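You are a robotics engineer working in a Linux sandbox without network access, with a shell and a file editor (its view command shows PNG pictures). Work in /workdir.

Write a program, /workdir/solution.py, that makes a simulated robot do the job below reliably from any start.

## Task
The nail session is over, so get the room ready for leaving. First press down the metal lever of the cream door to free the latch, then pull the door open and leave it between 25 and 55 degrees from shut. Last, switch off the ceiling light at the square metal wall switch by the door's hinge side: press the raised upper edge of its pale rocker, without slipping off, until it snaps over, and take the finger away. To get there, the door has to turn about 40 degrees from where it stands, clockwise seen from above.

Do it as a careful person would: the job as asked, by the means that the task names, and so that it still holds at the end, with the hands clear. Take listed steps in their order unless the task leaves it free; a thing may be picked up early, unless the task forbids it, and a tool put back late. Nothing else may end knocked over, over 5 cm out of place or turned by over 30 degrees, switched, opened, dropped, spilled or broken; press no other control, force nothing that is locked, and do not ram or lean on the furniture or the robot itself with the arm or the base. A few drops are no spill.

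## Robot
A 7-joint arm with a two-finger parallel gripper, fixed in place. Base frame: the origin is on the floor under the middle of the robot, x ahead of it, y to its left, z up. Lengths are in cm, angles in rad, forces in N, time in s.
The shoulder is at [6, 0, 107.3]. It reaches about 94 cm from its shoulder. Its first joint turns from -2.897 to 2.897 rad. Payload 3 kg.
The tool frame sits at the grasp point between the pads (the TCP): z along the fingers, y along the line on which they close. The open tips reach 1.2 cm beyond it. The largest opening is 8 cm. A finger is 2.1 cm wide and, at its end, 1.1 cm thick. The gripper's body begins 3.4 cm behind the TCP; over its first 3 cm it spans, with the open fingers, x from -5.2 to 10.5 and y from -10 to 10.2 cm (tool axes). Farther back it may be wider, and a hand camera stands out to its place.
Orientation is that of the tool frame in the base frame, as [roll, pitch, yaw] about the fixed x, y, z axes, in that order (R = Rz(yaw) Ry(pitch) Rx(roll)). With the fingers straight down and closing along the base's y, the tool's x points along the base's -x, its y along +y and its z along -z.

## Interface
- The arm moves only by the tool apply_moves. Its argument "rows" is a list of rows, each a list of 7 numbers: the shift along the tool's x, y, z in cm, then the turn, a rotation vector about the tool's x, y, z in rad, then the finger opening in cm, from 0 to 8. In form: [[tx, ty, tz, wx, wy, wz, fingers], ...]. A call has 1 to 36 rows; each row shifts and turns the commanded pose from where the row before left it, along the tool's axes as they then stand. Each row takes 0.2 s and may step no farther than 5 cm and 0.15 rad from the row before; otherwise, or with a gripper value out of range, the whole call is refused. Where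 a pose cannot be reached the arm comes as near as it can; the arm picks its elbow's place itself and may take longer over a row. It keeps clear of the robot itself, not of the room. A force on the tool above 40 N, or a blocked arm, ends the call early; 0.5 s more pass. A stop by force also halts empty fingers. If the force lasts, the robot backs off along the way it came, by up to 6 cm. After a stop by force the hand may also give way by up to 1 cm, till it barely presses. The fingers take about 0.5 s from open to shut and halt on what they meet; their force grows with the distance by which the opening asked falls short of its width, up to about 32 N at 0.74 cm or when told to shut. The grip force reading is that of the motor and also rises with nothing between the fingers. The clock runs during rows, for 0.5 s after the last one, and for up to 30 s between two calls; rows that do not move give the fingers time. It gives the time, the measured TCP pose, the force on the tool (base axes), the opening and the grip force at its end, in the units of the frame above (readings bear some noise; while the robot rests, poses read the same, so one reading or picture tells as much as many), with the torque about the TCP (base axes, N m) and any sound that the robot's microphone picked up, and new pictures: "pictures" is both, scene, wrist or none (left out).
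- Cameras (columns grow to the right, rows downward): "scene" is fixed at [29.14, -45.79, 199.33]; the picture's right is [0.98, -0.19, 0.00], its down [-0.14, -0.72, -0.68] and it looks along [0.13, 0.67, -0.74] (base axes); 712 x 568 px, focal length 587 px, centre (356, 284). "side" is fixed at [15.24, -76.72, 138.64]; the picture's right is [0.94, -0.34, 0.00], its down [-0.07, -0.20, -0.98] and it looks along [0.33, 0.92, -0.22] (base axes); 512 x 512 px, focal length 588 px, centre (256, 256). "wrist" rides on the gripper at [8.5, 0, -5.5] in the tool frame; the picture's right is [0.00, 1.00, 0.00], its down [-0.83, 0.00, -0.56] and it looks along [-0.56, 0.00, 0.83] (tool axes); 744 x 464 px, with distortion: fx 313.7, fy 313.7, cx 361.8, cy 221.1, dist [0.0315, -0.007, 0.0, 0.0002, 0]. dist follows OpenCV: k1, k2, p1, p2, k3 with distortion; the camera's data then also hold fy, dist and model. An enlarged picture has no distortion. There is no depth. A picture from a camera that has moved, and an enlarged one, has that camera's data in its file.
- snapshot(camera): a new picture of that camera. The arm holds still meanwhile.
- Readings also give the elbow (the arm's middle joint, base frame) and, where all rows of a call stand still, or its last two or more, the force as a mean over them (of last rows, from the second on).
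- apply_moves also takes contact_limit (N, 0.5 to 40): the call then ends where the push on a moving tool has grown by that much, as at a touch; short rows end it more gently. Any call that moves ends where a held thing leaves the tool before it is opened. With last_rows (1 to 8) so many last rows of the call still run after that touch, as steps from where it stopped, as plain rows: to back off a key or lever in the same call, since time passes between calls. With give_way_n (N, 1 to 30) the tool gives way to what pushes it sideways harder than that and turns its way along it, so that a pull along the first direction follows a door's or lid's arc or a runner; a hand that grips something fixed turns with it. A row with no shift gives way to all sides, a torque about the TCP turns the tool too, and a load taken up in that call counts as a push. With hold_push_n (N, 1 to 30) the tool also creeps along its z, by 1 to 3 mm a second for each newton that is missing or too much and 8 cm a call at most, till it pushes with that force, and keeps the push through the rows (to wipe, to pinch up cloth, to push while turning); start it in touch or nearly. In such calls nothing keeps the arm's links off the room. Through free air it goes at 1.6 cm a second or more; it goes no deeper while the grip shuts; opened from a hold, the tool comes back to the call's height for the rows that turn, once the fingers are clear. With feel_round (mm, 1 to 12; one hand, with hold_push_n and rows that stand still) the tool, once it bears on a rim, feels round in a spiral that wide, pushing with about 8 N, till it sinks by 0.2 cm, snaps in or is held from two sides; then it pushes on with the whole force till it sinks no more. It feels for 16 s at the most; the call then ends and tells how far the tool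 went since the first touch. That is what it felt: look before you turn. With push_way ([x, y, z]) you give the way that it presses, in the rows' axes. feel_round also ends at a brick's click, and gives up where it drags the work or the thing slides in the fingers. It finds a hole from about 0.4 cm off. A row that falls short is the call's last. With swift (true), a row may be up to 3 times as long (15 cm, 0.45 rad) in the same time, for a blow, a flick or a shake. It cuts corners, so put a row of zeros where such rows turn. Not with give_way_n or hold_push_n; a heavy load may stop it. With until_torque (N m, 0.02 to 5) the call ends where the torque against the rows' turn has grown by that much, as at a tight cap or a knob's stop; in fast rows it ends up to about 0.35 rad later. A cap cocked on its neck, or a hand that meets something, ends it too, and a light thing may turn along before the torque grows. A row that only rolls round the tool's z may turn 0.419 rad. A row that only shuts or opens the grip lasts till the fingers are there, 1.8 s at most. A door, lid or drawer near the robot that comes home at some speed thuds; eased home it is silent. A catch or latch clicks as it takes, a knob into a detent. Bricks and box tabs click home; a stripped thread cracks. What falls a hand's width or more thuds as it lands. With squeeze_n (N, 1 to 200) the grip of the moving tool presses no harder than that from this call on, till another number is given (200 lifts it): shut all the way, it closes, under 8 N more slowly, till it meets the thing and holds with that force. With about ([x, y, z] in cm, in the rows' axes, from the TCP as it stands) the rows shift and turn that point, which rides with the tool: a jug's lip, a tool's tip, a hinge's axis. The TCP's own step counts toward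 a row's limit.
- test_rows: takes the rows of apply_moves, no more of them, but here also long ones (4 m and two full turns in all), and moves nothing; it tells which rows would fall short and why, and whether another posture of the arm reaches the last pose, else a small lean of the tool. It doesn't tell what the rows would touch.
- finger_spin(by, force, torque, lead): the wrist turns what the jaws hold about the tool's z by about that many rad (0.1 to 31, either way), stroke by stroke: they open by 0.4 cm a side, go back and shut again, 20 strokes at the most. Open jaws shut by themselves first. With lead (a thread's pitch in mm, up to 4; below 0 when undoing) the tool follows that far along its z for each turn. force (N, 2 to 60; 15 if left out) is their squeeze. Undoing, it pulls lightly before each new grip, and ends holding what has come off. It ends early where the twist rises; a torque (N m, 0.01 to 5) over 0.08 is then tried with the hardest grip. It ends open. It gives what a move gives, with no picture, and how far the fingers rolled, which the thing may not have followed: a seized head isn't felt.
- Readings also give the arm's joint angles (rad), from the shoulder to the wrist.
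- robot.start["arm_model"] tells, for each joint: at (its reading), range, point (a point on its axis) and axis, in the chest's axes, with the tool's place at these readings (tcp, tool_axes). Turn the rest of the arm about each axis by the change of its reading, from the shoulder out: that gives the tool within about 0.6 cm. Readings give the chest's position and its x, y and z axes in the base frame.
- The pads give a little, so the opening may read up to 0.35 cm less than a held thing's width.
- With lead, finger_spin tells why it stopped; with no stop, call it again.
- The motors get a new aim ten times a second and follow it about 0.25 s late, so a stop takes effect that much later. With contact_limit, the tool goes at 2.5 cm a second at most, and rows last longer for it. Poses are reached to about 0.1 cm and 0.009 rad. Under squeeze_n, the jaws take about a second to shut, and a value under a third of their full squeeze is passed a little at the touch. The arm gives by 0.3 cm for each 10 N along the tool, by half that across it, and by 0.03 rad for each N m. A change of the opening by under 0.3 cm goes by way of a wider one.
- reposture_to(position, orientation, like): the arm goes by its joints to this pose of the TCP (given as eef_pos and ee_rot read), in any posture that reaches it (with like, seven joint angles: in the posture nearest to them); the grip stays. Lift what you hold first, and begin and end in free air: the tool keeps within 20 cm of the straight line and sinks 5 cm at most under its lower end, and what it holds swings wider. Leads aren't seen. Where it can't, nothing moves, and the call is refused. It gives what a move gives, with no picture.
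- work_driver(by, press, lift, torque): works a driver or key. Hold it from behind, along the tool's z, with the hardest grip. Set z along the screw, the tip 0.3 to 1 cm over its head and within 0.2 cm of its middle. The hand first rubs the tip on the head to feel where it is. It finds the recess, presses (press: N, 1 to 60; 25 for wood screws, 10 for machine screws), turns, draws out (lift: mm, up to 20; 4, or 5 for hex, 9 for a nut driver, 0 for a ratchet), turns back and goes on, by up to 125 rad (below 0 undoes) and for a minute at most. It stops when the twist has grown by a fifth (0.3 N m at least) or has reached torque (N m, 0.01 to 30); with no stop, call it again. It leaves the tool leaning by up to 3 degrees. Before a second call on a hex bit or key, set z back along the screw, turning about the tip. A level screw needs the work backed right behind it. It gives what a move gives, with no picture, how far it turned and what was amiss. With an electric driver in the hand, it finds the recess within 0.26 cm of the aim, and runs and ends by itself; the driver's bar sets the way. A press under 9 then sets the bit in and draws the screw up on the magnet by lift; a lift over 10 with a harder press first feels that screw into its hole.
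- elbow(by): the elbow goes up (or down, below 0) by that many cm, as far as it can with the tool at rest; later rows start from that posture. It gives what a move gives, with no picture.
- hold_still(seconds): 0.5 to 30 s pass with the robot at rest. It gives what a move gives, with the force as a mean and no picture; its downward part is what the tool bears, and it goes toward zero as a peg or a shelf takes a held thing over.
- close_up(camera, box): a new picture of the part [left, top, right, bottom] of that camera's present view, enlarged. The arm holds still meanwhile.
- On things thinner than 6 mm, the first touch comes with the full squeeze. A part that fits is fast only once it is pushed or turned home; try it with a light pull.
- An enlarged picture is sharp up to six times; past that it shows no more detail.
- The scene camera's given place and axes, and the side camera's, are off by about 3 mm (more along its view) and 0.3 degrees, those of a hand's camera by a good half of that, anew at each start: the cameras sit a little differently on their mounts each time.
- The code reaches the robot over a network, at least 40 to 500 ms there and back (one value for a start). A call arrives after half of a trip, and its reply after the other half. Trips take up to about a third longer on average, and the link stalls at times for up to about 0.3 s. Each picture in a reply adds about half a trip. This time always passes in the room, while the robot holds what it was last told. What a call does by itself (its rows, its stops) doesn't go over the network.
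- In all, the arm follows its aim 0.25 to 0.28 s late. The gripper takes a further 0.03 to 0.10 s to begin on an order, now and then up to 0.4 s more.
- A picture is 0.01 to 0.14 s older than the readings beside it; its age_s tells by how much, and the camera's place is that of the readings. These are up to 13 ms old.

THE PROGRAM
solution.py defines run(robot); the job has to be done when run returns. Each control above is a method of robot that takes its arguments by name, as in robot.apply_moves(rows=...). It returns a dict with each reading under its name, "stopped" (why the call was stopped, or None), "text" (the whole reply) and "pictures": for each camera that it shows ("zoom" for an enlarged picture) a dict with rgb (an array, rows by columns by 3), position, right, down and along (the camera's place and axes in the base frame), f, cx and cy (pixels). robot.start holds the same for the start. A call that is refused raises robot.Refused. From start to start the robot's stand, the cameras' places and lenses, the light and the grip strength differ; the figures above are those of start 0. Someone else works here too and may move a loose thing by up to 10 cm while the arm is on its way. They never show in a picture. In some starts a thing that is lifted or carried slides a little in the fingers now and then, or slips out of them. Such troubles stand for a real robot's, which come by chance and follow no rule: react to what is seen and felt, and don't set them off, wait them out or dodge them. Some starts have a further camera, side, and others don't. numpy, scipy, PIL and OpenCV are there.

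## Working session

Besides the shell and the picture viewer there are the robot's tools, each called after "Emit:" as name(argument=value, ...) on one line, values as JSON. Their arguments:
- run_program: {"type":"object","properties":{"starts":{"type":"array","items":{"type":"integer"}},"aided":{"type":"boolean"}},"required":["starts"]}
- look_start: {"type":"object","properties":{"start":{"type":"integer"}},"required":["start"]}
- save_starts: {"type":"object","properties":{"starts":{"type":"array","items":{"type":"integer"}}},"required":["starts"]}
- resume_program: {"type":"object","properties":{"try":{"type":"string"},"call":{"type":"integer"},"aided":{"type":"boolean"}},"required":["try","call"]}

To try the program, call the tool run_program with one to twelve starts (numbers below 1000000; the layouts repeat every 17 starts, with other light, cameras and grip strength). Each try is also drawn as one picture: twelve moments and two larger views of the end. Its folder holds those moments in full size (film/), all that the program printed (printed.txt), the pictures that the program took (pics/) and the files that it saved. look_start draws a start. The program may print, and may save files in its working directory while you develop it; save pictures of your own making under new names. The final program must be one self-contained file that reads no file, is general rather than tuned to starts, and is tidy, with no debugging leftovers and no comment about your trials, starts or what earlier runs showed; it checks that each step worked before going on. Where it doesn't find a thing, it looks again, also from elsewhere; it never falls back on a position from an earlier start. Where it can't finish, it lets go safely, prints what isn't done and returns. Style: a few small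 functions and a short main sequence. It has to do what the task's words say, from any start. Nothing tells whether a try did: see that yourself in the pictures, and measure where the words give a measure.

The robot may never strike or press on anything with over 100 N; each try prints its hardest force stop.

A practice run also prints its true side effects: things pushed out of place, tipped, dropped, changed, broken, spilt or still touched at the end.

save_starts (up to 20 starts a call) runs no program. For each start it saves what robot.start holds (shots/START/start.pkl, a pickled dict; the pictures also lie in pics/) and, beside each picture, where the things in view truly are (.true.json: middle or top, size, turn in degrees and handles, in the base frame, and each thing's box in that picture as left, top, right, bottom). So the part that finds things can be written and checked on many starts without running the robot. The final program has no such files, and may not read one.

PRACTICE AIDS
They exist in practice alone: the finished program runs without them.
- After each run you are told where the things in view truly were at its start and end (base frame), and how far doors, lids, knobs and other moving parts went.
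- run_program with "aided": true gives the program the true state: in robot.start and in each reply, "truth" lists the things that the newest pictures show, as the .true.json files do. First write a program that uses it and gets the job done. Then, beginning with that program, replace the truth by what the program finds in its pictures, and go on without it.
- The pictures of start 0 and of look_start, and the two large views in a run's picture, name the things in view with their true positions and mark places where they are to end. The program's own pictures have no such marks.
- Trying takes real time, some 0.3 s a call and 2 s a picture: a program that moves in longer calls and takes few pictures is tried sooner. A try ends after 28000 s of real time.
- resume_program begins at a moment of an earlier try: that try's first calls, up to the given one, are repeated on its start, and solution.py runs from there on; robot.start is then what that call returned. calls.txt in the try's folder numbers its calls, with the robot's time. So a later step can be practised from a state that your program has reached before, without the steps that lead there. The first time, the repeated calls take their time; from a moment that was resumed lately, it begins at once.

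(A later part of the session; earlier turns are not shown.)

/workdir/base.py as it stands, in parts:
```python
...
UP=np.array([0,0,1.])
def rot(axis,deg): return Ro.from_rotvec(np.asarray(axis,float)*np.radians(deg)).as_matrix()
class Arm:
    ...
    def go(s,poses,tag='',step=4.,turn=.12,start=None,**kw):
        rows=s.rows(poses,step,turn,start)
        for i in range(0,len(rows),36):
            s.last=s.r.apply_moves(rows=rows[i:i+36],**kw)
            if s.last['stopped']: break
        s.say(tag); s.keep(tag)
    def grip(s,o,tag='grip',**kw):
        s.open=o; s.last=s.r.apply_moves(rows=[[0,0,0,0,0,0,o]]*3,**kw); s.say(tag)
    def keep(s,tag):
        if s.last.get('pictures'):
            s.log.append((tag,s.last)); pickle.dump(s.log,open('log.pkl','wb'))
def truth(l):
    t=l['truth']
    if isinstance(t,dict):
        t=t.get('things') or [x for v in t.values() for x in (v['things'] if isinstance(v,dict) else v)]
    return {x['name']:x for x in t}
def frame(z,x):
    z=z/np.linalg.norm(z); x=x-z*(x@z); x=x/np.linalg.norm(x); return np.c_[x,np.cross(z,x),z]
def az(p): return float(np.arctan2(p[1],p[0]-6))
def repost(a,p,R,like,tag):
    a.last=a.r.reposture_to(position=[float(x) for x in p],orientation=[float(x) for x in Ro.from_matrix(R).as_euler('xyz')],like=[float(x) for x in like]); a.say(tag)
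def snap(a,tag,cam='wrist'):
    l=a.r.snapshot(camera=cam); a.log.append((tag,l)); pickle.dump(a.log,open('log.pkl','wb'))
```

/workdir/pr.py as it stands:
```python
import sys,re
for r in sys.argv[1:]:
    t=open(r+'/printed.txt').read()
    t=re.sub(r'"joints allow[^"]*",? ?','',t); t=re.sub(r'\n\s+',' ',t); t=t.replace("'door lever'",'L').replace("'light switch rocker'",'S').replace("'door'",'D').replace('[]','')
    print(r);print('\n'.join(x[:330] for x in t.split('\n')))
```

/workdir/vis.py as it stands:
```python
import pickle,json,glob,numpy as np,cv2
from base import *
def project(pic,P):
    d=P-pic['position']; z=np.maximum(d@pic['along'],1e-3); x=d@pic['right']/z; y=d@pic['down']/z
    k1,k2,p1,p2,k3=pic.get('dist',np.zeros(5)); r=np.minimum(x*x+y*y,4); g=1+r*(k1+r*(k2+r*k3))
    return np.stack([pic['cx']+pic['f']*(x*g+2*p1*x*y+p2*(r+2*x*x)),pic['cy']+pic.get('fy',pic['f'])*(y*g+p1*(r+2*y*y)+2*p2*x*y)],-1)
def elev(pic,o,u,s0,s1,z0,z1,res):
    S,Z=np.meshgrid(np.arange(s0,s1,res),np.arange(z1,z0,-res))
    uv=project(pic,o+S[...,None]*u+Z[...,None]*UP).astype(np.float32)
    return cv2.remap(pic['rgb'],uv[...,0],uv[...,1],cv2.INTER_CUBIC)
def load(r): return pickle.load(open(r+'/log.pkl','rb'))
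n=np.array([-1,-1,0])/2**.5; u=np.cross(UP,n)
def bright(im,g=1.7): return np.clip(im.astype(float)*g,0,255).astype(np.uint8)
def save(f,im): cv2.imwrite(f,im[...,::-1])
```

View /workdir/pics/e.png

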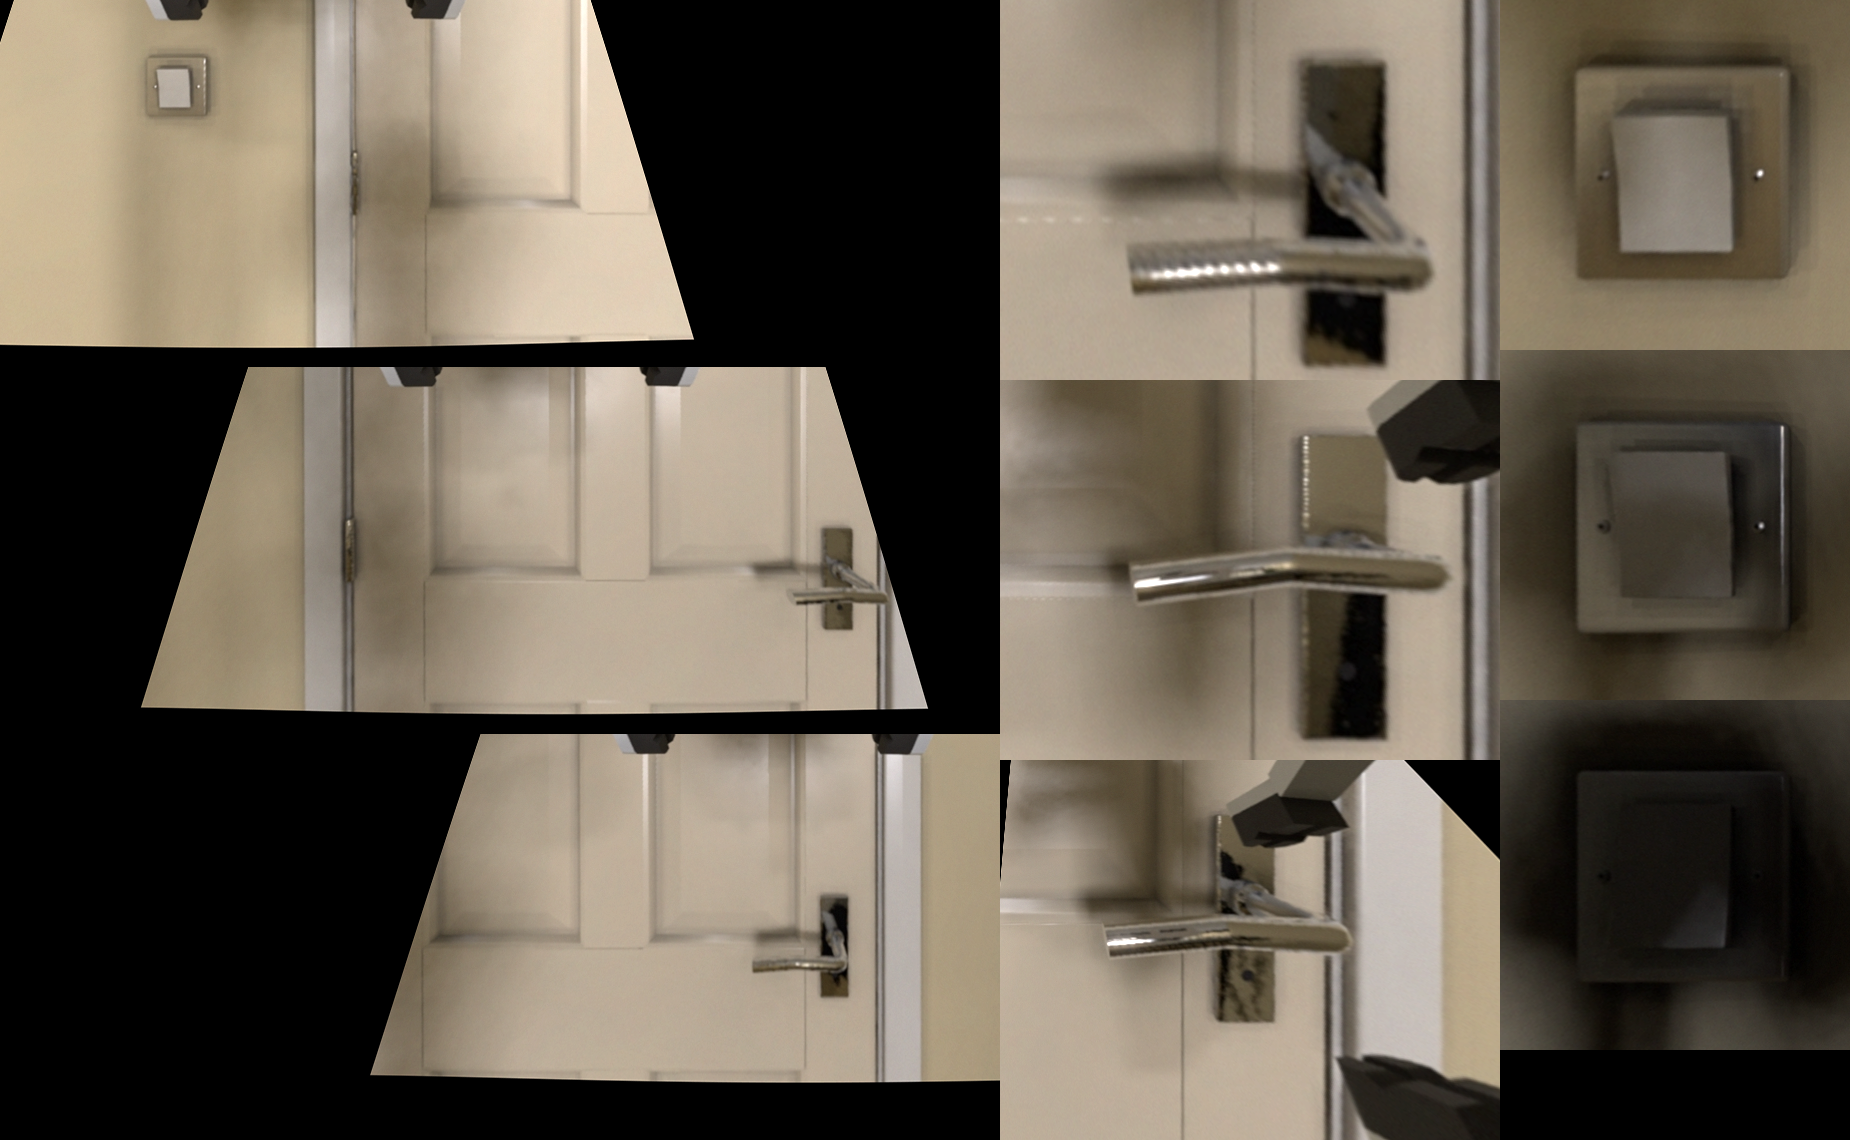

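```bash
cd /workdir; cat > exp3.py <<'E'
def run(robot):
    a=Arm(robot); T=truth(robot.start); a.keep('start')
    n=np.array(T['door lever']['axis']); n/=np.linalg.norm(n); u=np.cross(UP,n)
    piv=np.array(T['door lever']['pivot']); H=np.array(T['door']['pivot']); H[2]=piv[2]
    hd=np.array(T['door lever']['handles'][0]); sw=np.array(T['light switch rocker']['pivot'])
    D=-n@piv
    for s_ in (-20,42):
        p=u*(s_+4.2)-n*(D-30)+UP*132
        repost(a,p,rot(u,-50)@frame(-n,-UP),[az(p),0,0,2,0,1,0],'survey'); snap(a,'survey')
    Rg=rot(n,3.5)@rot(u,-28)@rot(UP,8)@frame(-n,-u)
    g=hd-u*1.5
    p=g+n*16+UP*16+u*3
    repost(a,p,Rg,[az(p)-.2,0.3,0,2,1.6,.8,-.3],'look1'); snap(a,'look')
    a.go([(g+n*14+UP*0+u*6,Rg)],'look',pictures='wrist')
    a.open=5
    a.go([(g-Rg[:,2]*7,Rg)],'pre')
    a.go([(g,Rg)],'at',step=1,contact_limit=6)
    a.grip(0)
    def turn(o,ax,degs,tag,**kw):
        p,R=a.p,a.R
        a.go([(o+rot(ax,d)@(p-o),rot(ax,d)@R) for d in degs],tag,**kw)
    turn(piv,n,np.arange(2,39,2),'press')
    turn(H,-UP,np.arange(.5,5.1,.5),'crack')
    D5=rot(UP,-5); pv=H+D5@(piv-H)
    turn(pv,-D5@n,np.arange(2,27,2),'up')
    turn(pv,-D5@n,np.arange(.5,6.1,.5),'up')
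    turn(pv,-D5@n,np.arange(.25,6.1,.25),'up')
    turn(H,-UP,np.arange(1,34),'swing')
    a.grip(8)
    u2=rot(UP,-38)@u
    a.go([(a.p-a.R[:,2]*5,a.R)],'back',step=1.5,pictures='wrist')
    a.go([(a.p+u2*5+UP*2,a.R)],'back',step=1.5,pictures='wrist')
    turn(np.array([6,0,0.]),UP,np.arange(5,71,5),'away')
    Rs=rot(u,-12)@frame(-n,u)
    p=u*(-20+4.2)-n*(D-35)+UP*132
    repost(a,p,rot(u,-50)@frame(-n,-UP),[az(p),0,0,2,0,1,0],'mid')
    p=sw+n*20+UP*12+u*2
    repost(a,p,Rs,[az(p)+.1,.3,0,1.8,-1.6,.7,.3],'sw1'); snap(a,'sw')
    a.go([(sw+n*20-UP*5+u*2,Rs)],'sw',pictures='wrist')
    a.go([(sw+n*17+UP*4-u*3,Rs)],'sw',pictures='both')
    a.open=0
    a.go([(sw+n*4+UP*1.3,Rs)],'sw3')
    a.go([(sw+n*2.6+UP*1.3,Rs)],'near',step=.5,contact_limit=4)
    a.go([(sw+n*.9+UP*1.3,Rs)],'press',step=.1,contact_limit=5)
    a.go([(a.p+n*3,Rs)],'off',step=1)
    a.open=8
    a.go([(sw+n*17+UP*4-u*3,Rs)],'off',pictures='both')
E
cat base.py exp3.py > solution.py
```

```text
(no output)
```

Emit:
run_program(starts=[1,3,5,8,13,29], aided=true)

```text
start 1: the program ran to its end; ended at 82 s after 30 calls; force stops 0; side effects: none; picture: runs/005_start1/film.png
truly, at the start (base frame, cm): door lever middle [99.7, 16.5, 102.1], turned to -0.0 degrees (shut 0.0, open 40.0); door middle [79.3, 36.9, 99.9], turned to 0.0 degrees (shut 0.0, open 100.0); light switch rocker middle [30.7, 80.2, 119.3], turned to 7.0 degrees (shut -7.0, open 7.0)
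truly, at the end (base frame, cm): door lever middle [60.7, -4.3, 102.1], turned to -0.0 degrees (shut 0.0, open 40.0); door middle [57.1, 24.3, 99.9], turned to 37.9 degrees (shut 0.0, open 100.0); light switch rocker middle [30.7, 80.2, 119.3], turned to -7.0 degrees (shut -7.0, open 7.0)
truly, parts that move: door lever turns from 0 (shut) to 40 (open) degrees: -0 at the start, -0 to 35.9 on the way, -0 at the end; door turns from 0 (shut) to 100 (open) degrees: 0 at the start, 0 to 38 on the way, 37.9 at the end; light switch rocker turns from -7 (shut) to 7 (open) degrees: 7 at the start, -7 to 7 on the way, -7 at the end
r', 37.9), ('light switch rocker', 7.0)]
sw1 t 66.1 [18.12, 64.71, 131.32] F [-0.1, 0.3, -0.5] T [0.0, -0.01, -0.01] o 7.98 0.0 q [ 1.33 -0.09  0.14  1.93 -1.56  0.66  0.17] 
      [('door lever', -0.0), ('door', 37.9), ('light switch rocker', 7.0)]
sw t 68.5 [18.09, 64.86, 114.36] F [0.0, 0.2, 0.4] T [0.01, -0.01, -0.03] o 7.98 0.0 q [ 1.31  0.06  0.19  2.11 -1.94  0.76  0.66] 
     ["joints allow a turn about the tool's z of: [1.396, -4.189]"]
      [('door lever', -0.0), ('door', 37.9), ('light switch rocker', 7.0)]
sw t 70.2 [16.64, 70.46, 123.14] F [-0.5, 0.3, 0.2] T [0.01, -0.02, -0.01] o 7.98 0.1 q [ 1.31  0.13  0.23  1.84 -1.71  0.75  0.35] 
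     ["joints allow a turn about the tool's z of: [1.571, -3.84]"]
      [('door lever', -0.0), ('door', 37.9), ('light switch rocker', 7.0)]
sw3 t 72.3 [27.95, 77.46, 120.72] F [-0.3, -0.5, 0.3] T [-0.02, 0.0, 0.02] o 0.0 24.8 q [ 1.2   0.42  0.17  1.5  -1.78  0.58  0.3 ] 
     ["joints allow a turn about the tool's z of: [1.745, -3.84]"]
      [('door lever', -0.0), ('door', 37.9), ('light switch rocker', 7.0)]
near t 73.9 [29.03, 78.47, 120.58] F [-0.7, 0.3, 0.9] T [-0.02, 0.01, 0.01] o 0.0 24.9 q [ 1.19  0.47  0.17  1.44 -1.77  0.57  0.28] 
     ["joints allow a turn about the tool's z of: [1.745, -3.84]"]
      [('door lever', -0.0), ('door', 37.9), ('light switch rocker', 7.0)]
press t 77.8 [29.73, 79.2, 120.59] F [-0.8, -1.4, 0.7] T [0.02, 0.0, -0.01] o 0.0 25.1 q [ 1.19  0.5   0.16  1.4  -1.77  0.56  0.27] stopped in row 15: the force on the tool changed by as much as was asked; the commanded pose now lies on the row's line, as far along as the tool got
     ["joints allow a turn about the tool's z of: [1.745, -3.84]", 'heard: click', "stopped in row 15: the force on the tool changed by as much as was asked; the commanded pose now lies on the row's line, as far along as the tool got"]
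      [('door lever', -0.0), ('door', 37.9), ('light switch rocker', -7.0)]
off t 79.4 [27.69, 77.04, 120.57] F [0.0, 0.1, 0.5] T [0.02, -0.04, -0.01] o 0.0 24.9 q [ 1.21  0.41  0.17  1.52 -1.8   0.59  0.33] 
     ["joints allow a turn about the tool's z of: [1.745, -3.84]"]
      [('door lever', -0.0), ('door', 37.9), ('light switch rocker', -7.0)]
off t 81.3 [16.63, 70.54, 123.36] F [-0.5, -0.2, 0.6] T [-0.04, 0.01, -0.01] o 7.98 0.0 q [ 1.29  0.13  0.25  1.83 -1.71  0.75  0.35] 
     ["joints allow a turn about the tool's z of: [1.571, -3.84]"]
      [('door lever', -0.0), ('door', 37.9), ('light switch rocker', -7.0)]

start 3: the program ran to its end; ended at 74 s after 30 calls; force stops 0; side effects: none; picture: runs/005_start3/film.png
truly, at the start (base frame, cm): door lever middle [96.2, 20.0, 102.1], turned to -0.0 degrees (shut 0.0, open 40.0); door middle [75.8, 40.4, 99.9], turned to 0.0 degrees (shut 0.0, open 100.0); light switch rocker middle [27.1, 83.7, 119.3], turned to 7.0 degrees (shut -7.0, open 7.0)
truly, at the end (base frame, cm): door lever middle [56.6, -0.9, 102.1], turned to -0.0 degrees (shut 0.0, open 40.0); door middle [53.3, 27.8, 99.9], turned to 38.4 degrees (shut 0.0, open 100.0); light switch rocker middle [27.1, 83.7, 119.3], turned to -7.0 degrees (shut -7.0, open 7.0)
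truly, parts that move: door lever turns from 0 (shut) to 40 (open) degrees: -0 at the start, -0 to 37 on the way, -0 at the end; door turns from 0 (shut) to 100 (open) degrees: 0 at the start, 0 to 38.4 on the way, 38.4 at the end; light switch rocker turns from -7 (shut) to 7 (open) degrees: 7 at the start, -7 to 7 on the way, -7 at the end
.0), ('door', 38.4), ('light switch rocker', 7.0)]
sw1 t 59.9 [14.44, 68.21, 131.29] F [0.5, 0.8, -0.2] T [0.03, 0.01, 0.01] o 7.99 0.1 q [ 1.35  0.01  0.21  1.82 -1.55  0.75  0.16] 
      [('door lever', -0.0), ('door', 38.4), ('light switch rocker', 7.0)]
sw t 62.0 [14.36, 68.34, 114.26] F [0.5, 0.8, 1.0] T [0.0, 0.02, -0.01] o 7.99 0.2 q [ 1.35  0.15  0.24  2.   -1.87  0.84  0.59] 
     ["joints allow a turn about the tool's z of: [1.396, -4.189]"]
      [('door lever', -0.0), ('door', 38.4), ('light switch rocker', 7.0)]
sw t 63.6 [13.11, 74.05, 123.3] F [0.4, 0.5, 0.4] T [0.07, -0.04, -0.02] o 7.99 0.1 q [ 1.34  0.24  0.28  1.7  -1.67  0.82  0.29] 
     ["joints allow a turn about the tool's z of: [1.745, -3.84]"]
      [('door lever', -0.0), ('door', 38.4), ('light switch rocker', 7.0)]
sw3 t 65.4 [24.5, 80.74, 120.82] F [-0.8, -0.4, 0.4] T [-0.03, 0.03, -0.02] o 0.0 15.0 q [ 1.24  0.51  0.22  1.38 -1.73  0.66  0.23] 
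     ["joints allow a turn about the tool's z of: [1.745, -3.84]"]
      [('door lever', -0.0), ('door', 38.4), ('light switch rocker', 7.0)]
near t 67.0 [25.34, 81.98, 120.47] F [0.2, 0.5, 0.8] T [0.01, 0.01, 0.02] o 0.0 15.5 q [ 1.24  0.57  0.22  1.31 -1.73  0.66  0.21] 
     ["joints allow a turn about the tool's z of: [1.745, -3.84]"]
      [('door lever', -0.0), ('door', 38.4), ('light switch rocker', 7.0)]
press t 70.7 [26.14, 82.79, 120.67] F [-0.5, -0.5, -0.3] T [0.0, -0.02, -0.01] o 0.0 15.9 q [ 1.23  0.6   0.22  1.25 -1.71  0.65  0.17] stopped in row 15: the force on the tool changed by as much as was asked; the commanded pose now lies on the row's line, as far along as the tool got
     ["joints allow a turn about the tool's z of: [1.92, -3.84]", 'heard: click', "stopped in row 15: the force on the tool changed by as much as was asked; the commanded pose now lies on the row's line, as far along as the tool got"]
      [('door lever', -0.0), ('door', 38.4), ('light switch rocker', -7.0)]
off t 72.3 [24.06, 80.69, 120.54] F [0.2, -0.5, -0.5] T [0.04, -0.03, 0.03] o 0.0 15.5 q [ 1.25  0.51  0.22  1.39 -1.74  0.67  0.24] 
     ["joints allow a turn about the tool's z of: [1.745, -3.84]"]
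      [('door lever', -0.0), ('door', 38.4), ('light switch rocker', -7.0)]
off t 74.0 [13.12, 73.96, 123.5] F [0.9, 0.2, 0.1] T [0.03, 0.03, 0.0] o 7.96 0.1 q [ 1.33  0.24  0.29  1.7  -1.68  0.83  0.29] 
     ["joints allow a turn about the tool's z of: [1.745, -3.84]"]
      [('door lever', -0.0), ('door', 38.4), ('light switch rocker', -7.0)]

start 5: the program ran to its end; ended at 69 s after 30 calls; force stops 0; side effects: none; picture: runs/005_start5/film.png
truly, at the start (base frame, cm): door lever middle [92.7, 16.5, 102.1], turned to -0.0 degrees (shut 0.0, open 40.0); door middle [72.3, 36.9, 99.9], turned to 0.0 degrees (shut 0.0, open 100.0); light switch rocker middle [23.6, 80.2, 119.3], turned to 7.0 degrees (shut -7.0, open 7.0)
truly, at the end (base frame, cm): door lever middle [53.4, -4.4, 102.1], turned to -0.0 degrees (shut 0.0, open 40.0); door middle [49.9, 24.3, 99.9], turned to 38.1 degrees (shut 0.0, open 100.0); light switch rocker middle [23.6, 80.2, 119.3], turned to -7.0 degrees (shut -7.0, open 7.0)
truly, parts that move: door lever turns from 0 (shut) to 40 (open) degrees: -0 at the start, -0 to 36.5 on the way, -0 at the end; door turns from 0 (shut) to 100 (open) degrees: 0 at the start, 0 to 38.1 on the way, 38.1 at the end; light switch rocker turns from -7 (shut) to 7 (open) degrees: 7 at the start, -7 to 7 on the way, -7 at the end
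0.0), ('door', 38.1), ('light switch rocker', 7.0)]
sw1 t 56.6 [10.93, 64.74, 131.3] F [-0.9, 0.4, 0.5] T [-0.01, 0.01, 0.02] o 8.0 0.0 q [ 1.48 -0.09  0.15  1.93 -1.52  0.82  0.17] 
      [('door lever', -0.0), ('door', 38.1), ('light switch rocker', 7.0)]
sw t 58.5 [11.02, 64.71, 114.24] F [0.7, 0.1, 0.4] T [0.02, 0.01, -0.02] o 8.0 0.0 q [ 1.45  0.05  0.2   2.12 -1.83  0.89  0.62] 
     ["joints allow a turn about the tool's z of: [1.396, -4.189]"]
      [('door lever', -0.0), ('door', 38.1), ('light switch rocker', 7.0)]
sw t 59.8 [9.62, 70.36, 123.39] F [-0.3, -0.6, 0.0] T [0.02, -0.01, 0.01] o 8.0 0.1 q [ 1.44  0.13  0.23  1.84 -1.65  0.87  0.33] 
     ["joints allow a turn about the tool's z of: [1.571, -3.84]"]
      [('door lever', -0.0), ('door', 38.1), ('light switch rocker', 7.0)]
sw3 t 61.3 [20.76, 77.59, 120.68] F [-1.2, -0.7, 1.0] T [-0.03, 0.06, 0.01] o 0.0 15.4 q [ 1.33  0.38  0.16  1.56 -1.75  0.7   0.33] 
     ["joints allow a turn about the tool's z of: [1.745, -3.84]"]
      [('door lever', -0.0), ('door', 38.1), ('light switch rocker', 7.0)]
near t 62.6 [21.86, 78.54, 120.52] F [-0.1, 0.4, 0.4] T [-0.02, 0.01, 0.03] o 0.0 15.3 q [ 1.32  0.42  0.15  1.51 -1.75  0.68  0.31] 
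     ["joints allow a turn about the tool's z of: [1.745, -3.84]"]
      [('door lever', -0.0), ('door', 38.1), ('light switch rocker', 7.0)]
press t 66.2 [22.58, 79.28, 120.64] F [0.0, -1.4, -0.4] T [0.03, 0.0, 0.03] o 0.0 15.2 q [ 1.31  0.45  0.15  1.47 -1.73  0.67  0.28] stopped in row 15: the force on the tool changed by as much as was asked; the commanded pose now lies on the row's line, as far along as the tool got
     ["joints allow a turn about the tool's z of: [1.745, -3.84]", 'heard: click', "stopped in row 15: the force on the tool changed by as much as was asked; the commanded pose now lies on the row's line, as far along as the tool got"]
      [('door lever', -0.0), ('door', 38.1), ('light switch rocker', -7.0)]
off t 67.6 [20.49, 77.21, 120.61] F [0.8, 0.1, -0.7] T [0.01, 0.0, -0.03] o 0.0 15.4 q [ 1.33  0.37  0.16  1.58 -1.75  0.7   0.33] 
     ["joints allow a turn about the tool's z of: [1.745, -3.84]"]
      [('door lever', -0.0), ('door', 38.1), ('light switch rocker', -7.0)]
off t 69.2 [9.53, 70.38, 123.29] F [0.4, 0.5, 0.2] T [-0.01, 0.01, 0.03] o 7.99 0.0 q [ 1.42  0.13  0.26  1.84 -1.66  0.88  0.34] 
     ["joints allow a turn about the tool's z of: [1.745, -3.84]"]
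      [('door lever', -0.0), ('door', 38.1), ('light switch rocker', -7.0)]

start 8: the program ran to its end; ended at 81 s after 30 calls; force stops 0; side effects: none; picture: runs/005_start8/film.png
truly, at the start (base frame, cm): door lever middle [92.7, 16.5, 102.1], turned to -0.0 degrees (shut 0.0, open 40.0); door middle [72.3, 36.9, 99.9], turned to 0.0 degrees (shut 0.0, open 100.0); light switch rocker middle [23.6, 80.2, 119.3], turned to 7.0 degrees (shut -7.0, open 7.0)
truly, at the end (base frame, cm): door lever middle [54.0, -4.2, 102.1], turned to -0.0 degrees (shut 0.0, open 40.0); door middle [50.3, 24.4, 99.9], turned to 37.6 degrees (shut 0.0, open 100.0); light switch rocker middle [23.6, 80.2, 119.3], turned to -7.0 degrees (shut -7.0, open 7.0)
truly, parts that move: door lever turns from 0 (shut) to 40 (open) degrees: -0 at the start, -0 to 35.7 on the way, -0 at the end; door turns from 0 (shut) to 100 (open) degrees: 0 at the start, 0 to 37.7 on the way, 37.6 at the end; light switch rocker turns from -7 (shut) to 7 (open) degrees: 7 at the start, -7 to 7 on the way, -7 at the end
, ('door', 37.6), ('light switch rocker', 7.0)]
sw1 t 64.8 [10.9, 64.74, 131.28] F [0.0, 0.2, 0.0] T [0.03, -0.03, -0.04] o 8.01 0.1 q [ 1.48 -0.09  0.15  1.93 -1.52  0.82  0.18] 
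      [('door lever', -0.0), ('door', 37.6), ('light switch rocker', 7.0)]
sw t 67.4 [10.92, 64.93, 114.42] F [0.4, 0.3, 0.2] T [-0.03, 0.06, 0.01] o 8.01 0.0 q [ 1.46  0.06  0.2   2.11 -1.82  0.88  0.61] 
     ["joints allow a turn about the tool's z of: [1.396, -4.189]"]
      [('door lever', -0.0), ('door', 37.6), ('light switch rocker', 7.0)]
sw t 69.1 [9.72, 70.33, 123.01] F [0.2, -0.6, 0.0] T [0.05, 0.01, 0.03] o 8.01 0.1 q [ 1.45  0.13  0.22  1.84 -1.65  0.87  0.34] 
     ["joints allow a turn about the tool's z of: [1.571, -3.84]"]
      [('door lever', -0.0), ('door', 37.6), ('light switch rocker', 7.0)]
sw3 t 71.3 [20.84, 77.45, 121.05] F [-0.4, 0.0, 1.0] T [0.03, 0.01, -0.04] o 0.0 20.0 q [ 1.33  0.37  0.15  1.56 -1.74  0.69  0.32] 
     ["joints allow a turn about the tool's z of: [1.745, -3.84]"]
      [('door lever', -0.0), ('door', 37.6), ('light switch rocker', 7.0)]
near t 73.0 [21.79, 78.51, 120.44] F [-0.9, -0.5, 1.0] T [-0.02, 0.0, -0.04] o 0.0 19.7 q [ 1.32  0.42  0.15  1.51 -1.74  0.68  0.3 ] 
     ["joints allow a turn about the tool's z of: [1.745, -3.84]"]
      [('door lever', -0.0), ('door', 37.6), ('light switch rocker', 7.0)]
press t 76.9 [22.63, 79.2, 120.56] F [-0.8, -2.0, 0.2] T [-0.02, -0.01, 0.0] o 0.0 19.5 q [ 1.31  0.45  0.15  1.47 -1.72  0.68  0.28] stopped in row 15: the force on the tool changed by as much as was asked; the commanded pose now lies on the row's line, as far along as the tool got
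     ["joints allow a turn about the tool's z of: [1.745, -3.84]", 'heard: click', "stopped in row 15: the force on the tool changed by as much as was asked; the commanded pose now lies on the row's line, as far along as the tool got"]
      [('door lever', -0.0), ('door', 37.6), ('light switch rocker', -7.0)]
off t 78.7 [20.44, 77.14, 120.48] F [-0.4, 0.4, -0.4] T [-0.01, 0.0, -0.03] o 0.0 20.0 q [ 1.33  0.37  0.16  1.58 -1.75  0.7   0.33] 
     ["joints allow a turn about the tool's z of: [1.745, -3.84]"]
      [('door lever', -0.0), ('door', 37.6), ('light switch rocker', -7.0)]
off t 80.5 [9.6, 70.46, 123.23] F [0.3, 1.0, -0.1] T [0.02, 0.01, -0.01] o 7.98 0.0 q [ 1.42  0.13  0.25  1.84 -1.66  0.88  0.34] 
     ["joints allow a turn about the tool's z of: [1.571, -3.84]"]
      [('door lever', -0.0), ('door', 37.6), ('light switch rocker', -7.0)]

start 13: the program ran to its end; ended at 69 s after 30 calls; force stops 0; side effects: none; picture: runs/005_start13/film.png
truly, at the start (base frame, cm): door lever middle [92.7, 16.5, 102.1], turned to -0.0 degrees (shut 0.0, open 40.0); door middle [72.3, 36.9, 99.9], turned to 0.0 degrees (shut 0.0, open 100.0); light switch rocker middle [23.6, 80.2, 119.3], turned to 7.0 degrees (shut -7.0, open 7.0)
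truly, at the end (base frame, cm): door lever middle [53.4, -4.3, 102.1], turned to -0.0 degrees (shut 0.0, open 40.0); door middle [50.0, 24.3, 99.9], turned to 38.1 degrees (shut 0.0, open 100.0); light switch rocker middle [23.6, 80.2, 119.3], turned to -7.0 degrees (shut -7.0, open 7.0)
truly, parts that move: door lever turns from 0 (shut) to 40 (open) degrees: -0 at the start, -0 to 35.6 on the way, -0 at the end; door turns from 0 (shut) to 100 (open) degrees: 0 at the start, 0 to 38.2 on the way, 38.1 at the end; light switch rocker turns from -7 (shut) to 7 (open) degrees: 7 at the start, -7 to 7 on the way, -7 at the end
or', 38.1), ('light switch rocker', 7.0)]
sw1 t 57.2 [10.95, 64.75, 131.31] F [-0.4, 0.2, 0.3] T [0.02, -0.03, -0.01] o 8.02 0.2 q [ 1.48 -0.09  0.15  1.93 -1.52  0.82  0.18] 
      [('door lever', -0.0), ('door', 38.1), ('light switch rocker', 7.0)]
sw t 58.9 [11.1, 64.69, 114.18] F [0.0, -0.3, 0.2] T [-0.03, -0.02, -0.01] o 8.02 0.0 q [ 1.45  0.05  0.2   2.12 -1.84  0.88  0.61] 
     ["joints allow a turn about the tool's z of: [1.396, -4.189]"]
      [('door lever', -0.0), ('door', 38.1), ('light switch rocker', 7.0)]
sw t 60.2 [9.53, 70.61, 123.51] F [-0.9, 0.6, -0.3] T [0.02, -0.04, -0.01] o 8.02 0.1 q [ 1.44  0.14  0.23  1.82 -1.64  0.88  0.33] 
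     ["joints allow a turn about the tool's z of: [1.745, -3.84]"]
      [('door lever', -0.0), ('door', 38.1), ('light switch rocker', 7.0)]
sw3 t 61.7 [20.78, 77.27, 120.75] F [0.6, -0.2, 0.0] T [-0.05, 0.05, -0.04] o 0.0 27.1 q [ 1.32  0.37  0.16  1.57 -1.76  0.7   0.34] 
     ["joints allow a turn about the tool's z of: [1.745, -3.84]"]
      [('door lever', -0.0), ('door', 38.1), ('light switch rocker', 7.0)]
near t 63.0 [21.95, 78.46, 120.43] F [0.4, 0.9, 0.3] T [-0.02, 0.0, -0.03] o 0.0 27.2 q [ 1.31  0.42  0.16  1.51 -1.75  0.68  0.3 ] 
     ["joints allow a turn about the tool's z of: [1.745, -3.84]"]
      [('door lever', -0.0), ('door', 38.1), ('light switch rocker', 7.0)]
press t 66.4 [22.65, 79.22, 120.58] F [-0.5, -1.6, -0.3] T [0.02, -0.03, -0.04] o 0.0 27.0 q [ 1.3   0.45  0.16  1.47 -1.74  0.67  0.28] stopped in row 14: the force on the tool changed by as much as was asked; the commanded pose now lies on the row's line, as far along as the tool got
     ["joints allow a turn about the tool's z of: [1.745, -3.84]", 'heard: click', "stopped in row 14: the force on the tool changed by as much as was asked; the commanded pose now lies on the row's line, as far along as the tool got"]
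      [('door lever', -0.0), ('door', 38.1), ('light switch rocker', -7.0)]
off t 67.8 [20.6, 77.17, 120.48] F [-0.6, 0.2, -0.8] T [0.01, 0.02, 0.0] o 0.0 27.0 q [ 1.32  0.37  0.17  1.58 -1.75  0.7   0.33] 
     ["joints allow a turn about the tool's z of: [1.745, -3.84]"]
      [('door lever', -0.0), ('door', 38.1), ('light switch rocker', -7.0)]
off t 69.3 [9.35, 70.43, 123.56] F [0.0, 0.9, -0.1] T [0.01, 0.04, 0.01] o 7.97 0.0 q [ 1.42  0.13  0.27  1.83 -1.65  0.89  0.34] 
     ["joints allow a turn about the tool's z of: [1.571, -3.84]"]
      [('door lever', -0.0), ('door', 38.1), ('light switch rocker', -7.0)]

start 29: the program ran to its end; ended at 69 s after 30 calls; force stops 0; side effects: none; picture: runs/005_start29/film.png
truly, at the start (base frame, cm): door lever middle [92.7, 16.5, 102.1], turned to -0.0 degrees (shut 0.0, open 40.0); door middle [72.3, 36.9, 99.9], turned to 0.0 degrees (shut 0.0, open 100.0); light switch rocker middle [23.6, 80.2, 119.3], turned to 7.0 degrees (shut -7.0, open 7.0)
truly, at the end (base frame, cm): door lever middle [53.7, -4.3, 102.1], turned to -0.0 degrees (shut 0.0, open 40.0); door middle [50.1, 24.3, 99.9], turned to 37.9 degrees (shut 0.0, open 100.0); light switch rocker middle [23.6, 80.2, 119.3], turned to -7.0 degrees (shut -7.0, open 7.0)
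truly, parts that move: door lever turns from 0 (shut) to 40 (open) degrees: -0 at the start, -0 to 36.6 on the way, -0 at the end; door turns from 0 (shut) to 100 (open) degrees: 0 at the start, 0 to 37.9 on the way, 37.9 at the end; light switch rocker turns from -7 (shut) to 7 (open) degrees: 7 at the start, -7 to 7 on the way, -7 at the end
oor', 37.9), ('light switch rocker', 7.0)]
sw1 t 56.2 [10.87, 64.76, 131.29] F [-0.2, -0.3, 0.1] T [-0.01, 0.01, -0.01] o 7.99 0.1 q [ 1.51 -0.09  0.12  1.93 -1.52  0.83  0.17] 
      [('door lever', -0.0), ('door', 37.9), ('light switch rocker', 7.0)]
sw t 58.1 [11.07, 64.84, 114.35] F [-0.5, -0.7, 0.7] T [0.01, 0.02, 0.02] o 7.99 0.0 q [ 1.48  0.05  0.17  2.12 -1.83  0.87  0.62] 
     ["joints allow a turn about the tool's z of: [1.396, -4.189]"]
      [('door lever', -0.0), ('door', 37.9), ('light switch rocker', 7.0)]
sw t 59.4 [9.49, 70.47, 123.42] F [1.0, -0.3, 0.7] T [-0.02, 0.06, 0.06] o 7.99 0.1 q [ 1.61  0.13  0.05  1.83 -1.63  0.86  0.33] 
     ["joints allow a turn about the tool's z of: [1.571, -3.84]"]
      [('door lever', -0.0), ('door', 37.9), ('light switch rocker', 7.0)]
sw3 t 61.2 [21.06, 77.42, 120.64] F [0.0, -1.0, -0.4] T [0.0, -0.03, 0.01] o 0.01 20.6 q [ 1.46  0.38 -0.01  1.56 -1.7   0.65  0.33] 
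     ["joints allow a turn about the tool's z of: [1.745, -3.84]"]
      [('door lever', -0.0), ('door', 37.9), ('light switch rocker', 7.0)]
near t 62.4 [21.76, 78.51, 120.52] F [-0.3, -0.4, 0.3] T [0.04, -0.02, 0.02] o 0.01 21.5 q [ 1.45  0.41 -0.01  1.51 -1.69  0.64  0.32] 
     ["joints allow a turn about the tool's z of: [1.745, -3.84]"]
      [('door lever', -0.0), ('door', 37.9), ('light switch rocker', 7.0)]
press t 66.2 [22.7, 79.13, 120.41] F [-0.3, -0.5, -0.4] T [0.0, -0.03, 0.03] o 0.01 20.9 q [ 1.44  0.44 -0.01  1.47 -1.69  0.63  0.29] stopped in row 16: the force on the tool changed by as much as was asked; the commanded pose now lies on the row's line, as far along as the tool got
     ["joints allow a turn about the tool's z of: [1.745, -3.84]", 'heard: click', "stopped in row 16: the force on the tool changed by as much as was asked; the commanded pose now lies on the row's line, as far along as the tool got"]
      [('door lever', -0.0), ('door', 37.9), ('light switch rocker', -7.0)]
off t 67.7 [20.64, 76.94, 120.56] F [0.3, 1.0, 0.6] T [-0.01, 0.0, 0.03] o 0.01 21.5 q [ 1.46  0.36 -0.01  1.59 -1.71  0.65  0.34] 
     ["joints allow a turn about the tool's z of: [1.745, -3.84]"]
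      [('door lever', -0.0), ('door', 37.9), ('light switch rocker', -7.0)]
off t 69.1 [9.43, 70.59, 123.3] F [0.9, -0.7, -0.5] T [0.0, 0.03, 0.01] o 7.98 0.0 q [ 1.57  0.13  0.1   1.83 -1.64  0.87  0.34] 
     ["joints allow a turn about the tool's z of: [1.745, -3.84]"]
      [('door lever', -0.0), ('door', 37.9), ('light switch rocker', -7.0)]
```

```bash
cd /workdir; python3 pr.py runs/005_start5 | sed -n '7,20p' | cut -c1-260; python3 pr.py runs/005_start* | grep -E "reach|thud|leant|hardest" | sed -E 's/ t .* q / /' | cut -c1-220
python3 - <<'E'
from vis import *
rows=[]
for r in sorted(glob.glob('runs/005_*')):
    L=load(r); T=truth(L[0][1]); piv=np.array(T['door lever']['pivot']); sw=np.array(T['light switch rocker']['pivot'])
    W=lambda tag:[l for t,l in L if t==tag]
    im=[elev(l['pictures']['wrist'],piv,u,-15,7,-10,8,.1) for l in W('survey')[1:]+W('look')]
    Tb=truth(W('back')[0]); pb=np.array(Tb['door lever']['pivot']); nb=rot(UP,-Tb['door']['now'])@n
    im+=[elev(l['pictures']['wrist'],pb,np.cross(UP,nb),-15,7,-10,8,.1) for l in W('back')[1:]]
    im+=[elev(l['pictures']['wrist'],sw,u,-6.3,6.3,-6.3,6.3,.07)[:180] for l in W('survey')[:1]+W('sw')+W('off')]
    rows.append(np.hstack(im))
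    a,b=W('sw')[-1]['pictures'],W('off')[-1]['pictures']
    print(r,[(c,a[c]['rgb'].mean((0,1)),b[c]['rgb'].mean((0,1))) for c in ('scene','wrist')])
save('pics/e.png',bright(np.vstack(rows)))
E
```

```text
at t 14.0 [83.95, 14.31, 102.04] F [-0.7, -0.5, 0.0] T [-0.01, 0.02, 0.04] o 5.0 0.0 q [ 0.19  0.61 -0.13  1.55  1.54  0.75 -0.34]   [(L, -0.0), (D, 0.0), (S, 7.0)]
grip t 15.4 [83.93, 14.3, 102.12] F [-0.2, 0.0, 2.6] T [-0.22, -0.01, 0.21] o 1.57 20.5 q [ 0.19  0.61 -0.13  1.55  1.53  0.75 -0.35]  ['mean force: [-0.32, -0.18, 1.58]', ] [(L, -0.0), (D, 0.0), (S, 7.0)]
press t 19.8 [85.12, 13.2, 96.97] F [-1.2, 0.7, 4.7] T [0.05, -0.13, 0.02] o 1.57 19.8 q [ 0.25  0.69 -0.1   1.53  1.99  0.42 -1.31]   [(L, 36.5), (D, -0.0), (S, 7.0)]
crack t 22.4 [80.57, 9.69, 97.02] F [-1.4, 0.8, 3.3] T [-0.03, -0.07, -0.03] o 1.57 20.0 q [ 0.24  0.55 -0.12  1.73  2.18  0.41 -1.49]   [(L, 36.2), (D, 5.0), (S, 7.0)]
up t 25.7 [79.62, 10.8, 100.39] F [1.5, -1.6, 4.6] T [-0.28, -0.03, 0.11] o 1.57 20.4 q [ 0.16  0.47 -0.06  1.78  1.73  0.55 -0.73]   [(L, 11.6), (D, 5.1), (S, 7.0)]
up t 28.7 [79.54, 10.9, 101.38] F [1.9, -0.9, 2.0] T [-0.07, 0.04, 0.04] o 1.57 19.9 q [ 0.14  0.46 -0.06  1.78  1.66  0.61 -0.57]   [(L, 5.0), (D, 5.0), (S, 7.0)]
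up t 34.1 [79.48, 10.87, 102.11] F [0.3, -1.7, -2.2] T [-0.32, -0.41, 0.03] o 1.58 20.1 q [ 0.13  0.45 -0.06  1.77  1.62  0.67 -0.46]   [(L, -0.0), (D, 5.1), (S, 7.0)]
swing t 41.4 [45.16, -0.64, 102.14] F [0.2, -10.3, -1.9] T [-0.28, 0.03, 0.14] o 1.57 19.2 q [ 0.04 -0.57 -0.02  2.88  2.42  0.29 -1.  ]   [(L, -0.0), (D, 38.1), (S, 7.0)]
grip t 43.8 [45.18, -0.62, 102.13] F [-0.9, 0.5, 0.0] T [-0.03, 0.01, 0.0] o 8.0 0.1 q [ 0.04 -0.57 -0.02  2.88  2.42  0.29 -1.  ]  ['mean force: [0.1, 0.04, -0.04]', ] [(L, -0.0), (D, 38.1), (S, 7.0)]
back t 45.2 [40.86, -1.4, 104.73] F [-0.9, -0.5, -0.3] T [0.01, 0.02, -0.01] o 8.0 0.1 q [ 0.17 -0.84 -0.12  2.99  2.25  0.12 -0.83]   [(L, -0.0), (D, 38.1), (S, 7.0)]
back t 46.7 [41.61, -6.33, 106.68] F [0.2, 0.3, 0.2] T [0.02, -0.01, -0.04] o 8.0 0.1 q [ 0.42 -0.95 -0.5   2.94  1.9  -0.08 -0.73]   [(L, -0.0), (D, 38.1), (S, 7.0)]
away t 50.3 [24.1, 31.4, 106.63] F [0.3, -1.0, -0.9] T [0.03, 0.03, -0.02] o 8.0 0.1 q [ 1.66 -0.93 -0.52  2.91  2.03 -0.09 -0.88]   [(L, -0.0), (D, 38.1), (S, 7.0)]
mid t 54.2 [17.23, 39.57, 131.97] F [0.0, -1.1, 0.3] T [0.0, 0.0, -0.01] o 8.0 0.1 q [ 1.28 -0.77  0.1   2.35 -0.35  0.99  0.7 ]  [(L, -0.0), (D, 38.1), (S, 7.0)]
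sw1 t 56.6 [10.93, 64.74, 131.3] F [-0.9, 0.4, 0.5] T [-0.01, 0.01, 0.02] o 8.0 0.0 q [ 1.48 -0.09  0.15  1.93 -1.52  0.82  0.17]  [(L, -0.0), (D, 38.1), (S, 7.0)]
runs/005_start1 [('scene', array([94.02, 87.91, 73.26]), array([80.33, 76.28, 65.11])), ('wrist', array([92.41, 85.01, 67.98]), array([81.34, 76.01, 62.5 ]))]
runs/005_start13 [('scene', array([82.89, 75.96, 65.41]), array([69.99, 65.5 , 57.98])), ('wrist', array([79.34, 73.34, 58.9 ]), array([77.66, 73.47, 61.03]))]
runs/005_start29 [('scene', array([87.16, 83.77, 72.4 ]), array([75.98, 74.62, 66.75])), ('wrist', array([79.55, 71.9 , 59.67]), array([65.01, 59.95, 51.51]))]
runs/005_start3 [('scene', array([79.67, 75.68, 67.28]), array([67.82, 65.85, 60.6 ])), ('wrist', array([81.44, 74.36, 61.51]), array([74.43, 69.57, 59.8 ]))]
runs/005_start5 [('scene', array([89.16, 87.13, 75.64]), array([75.98, 75.68, 67.43])), ('wrist', array([83.89, 73.82, 58.6 ]), array([78.39, 70.27, 57.51]))]
runs/005_start8 [('scene', array([96.16, 81.57, 67.35]), array([84.57, 73.16, 62.5 ])), ('wrist', array([89.86, 81.03, 65.48]), array([71.44, 66.29, 55.76]))]
```

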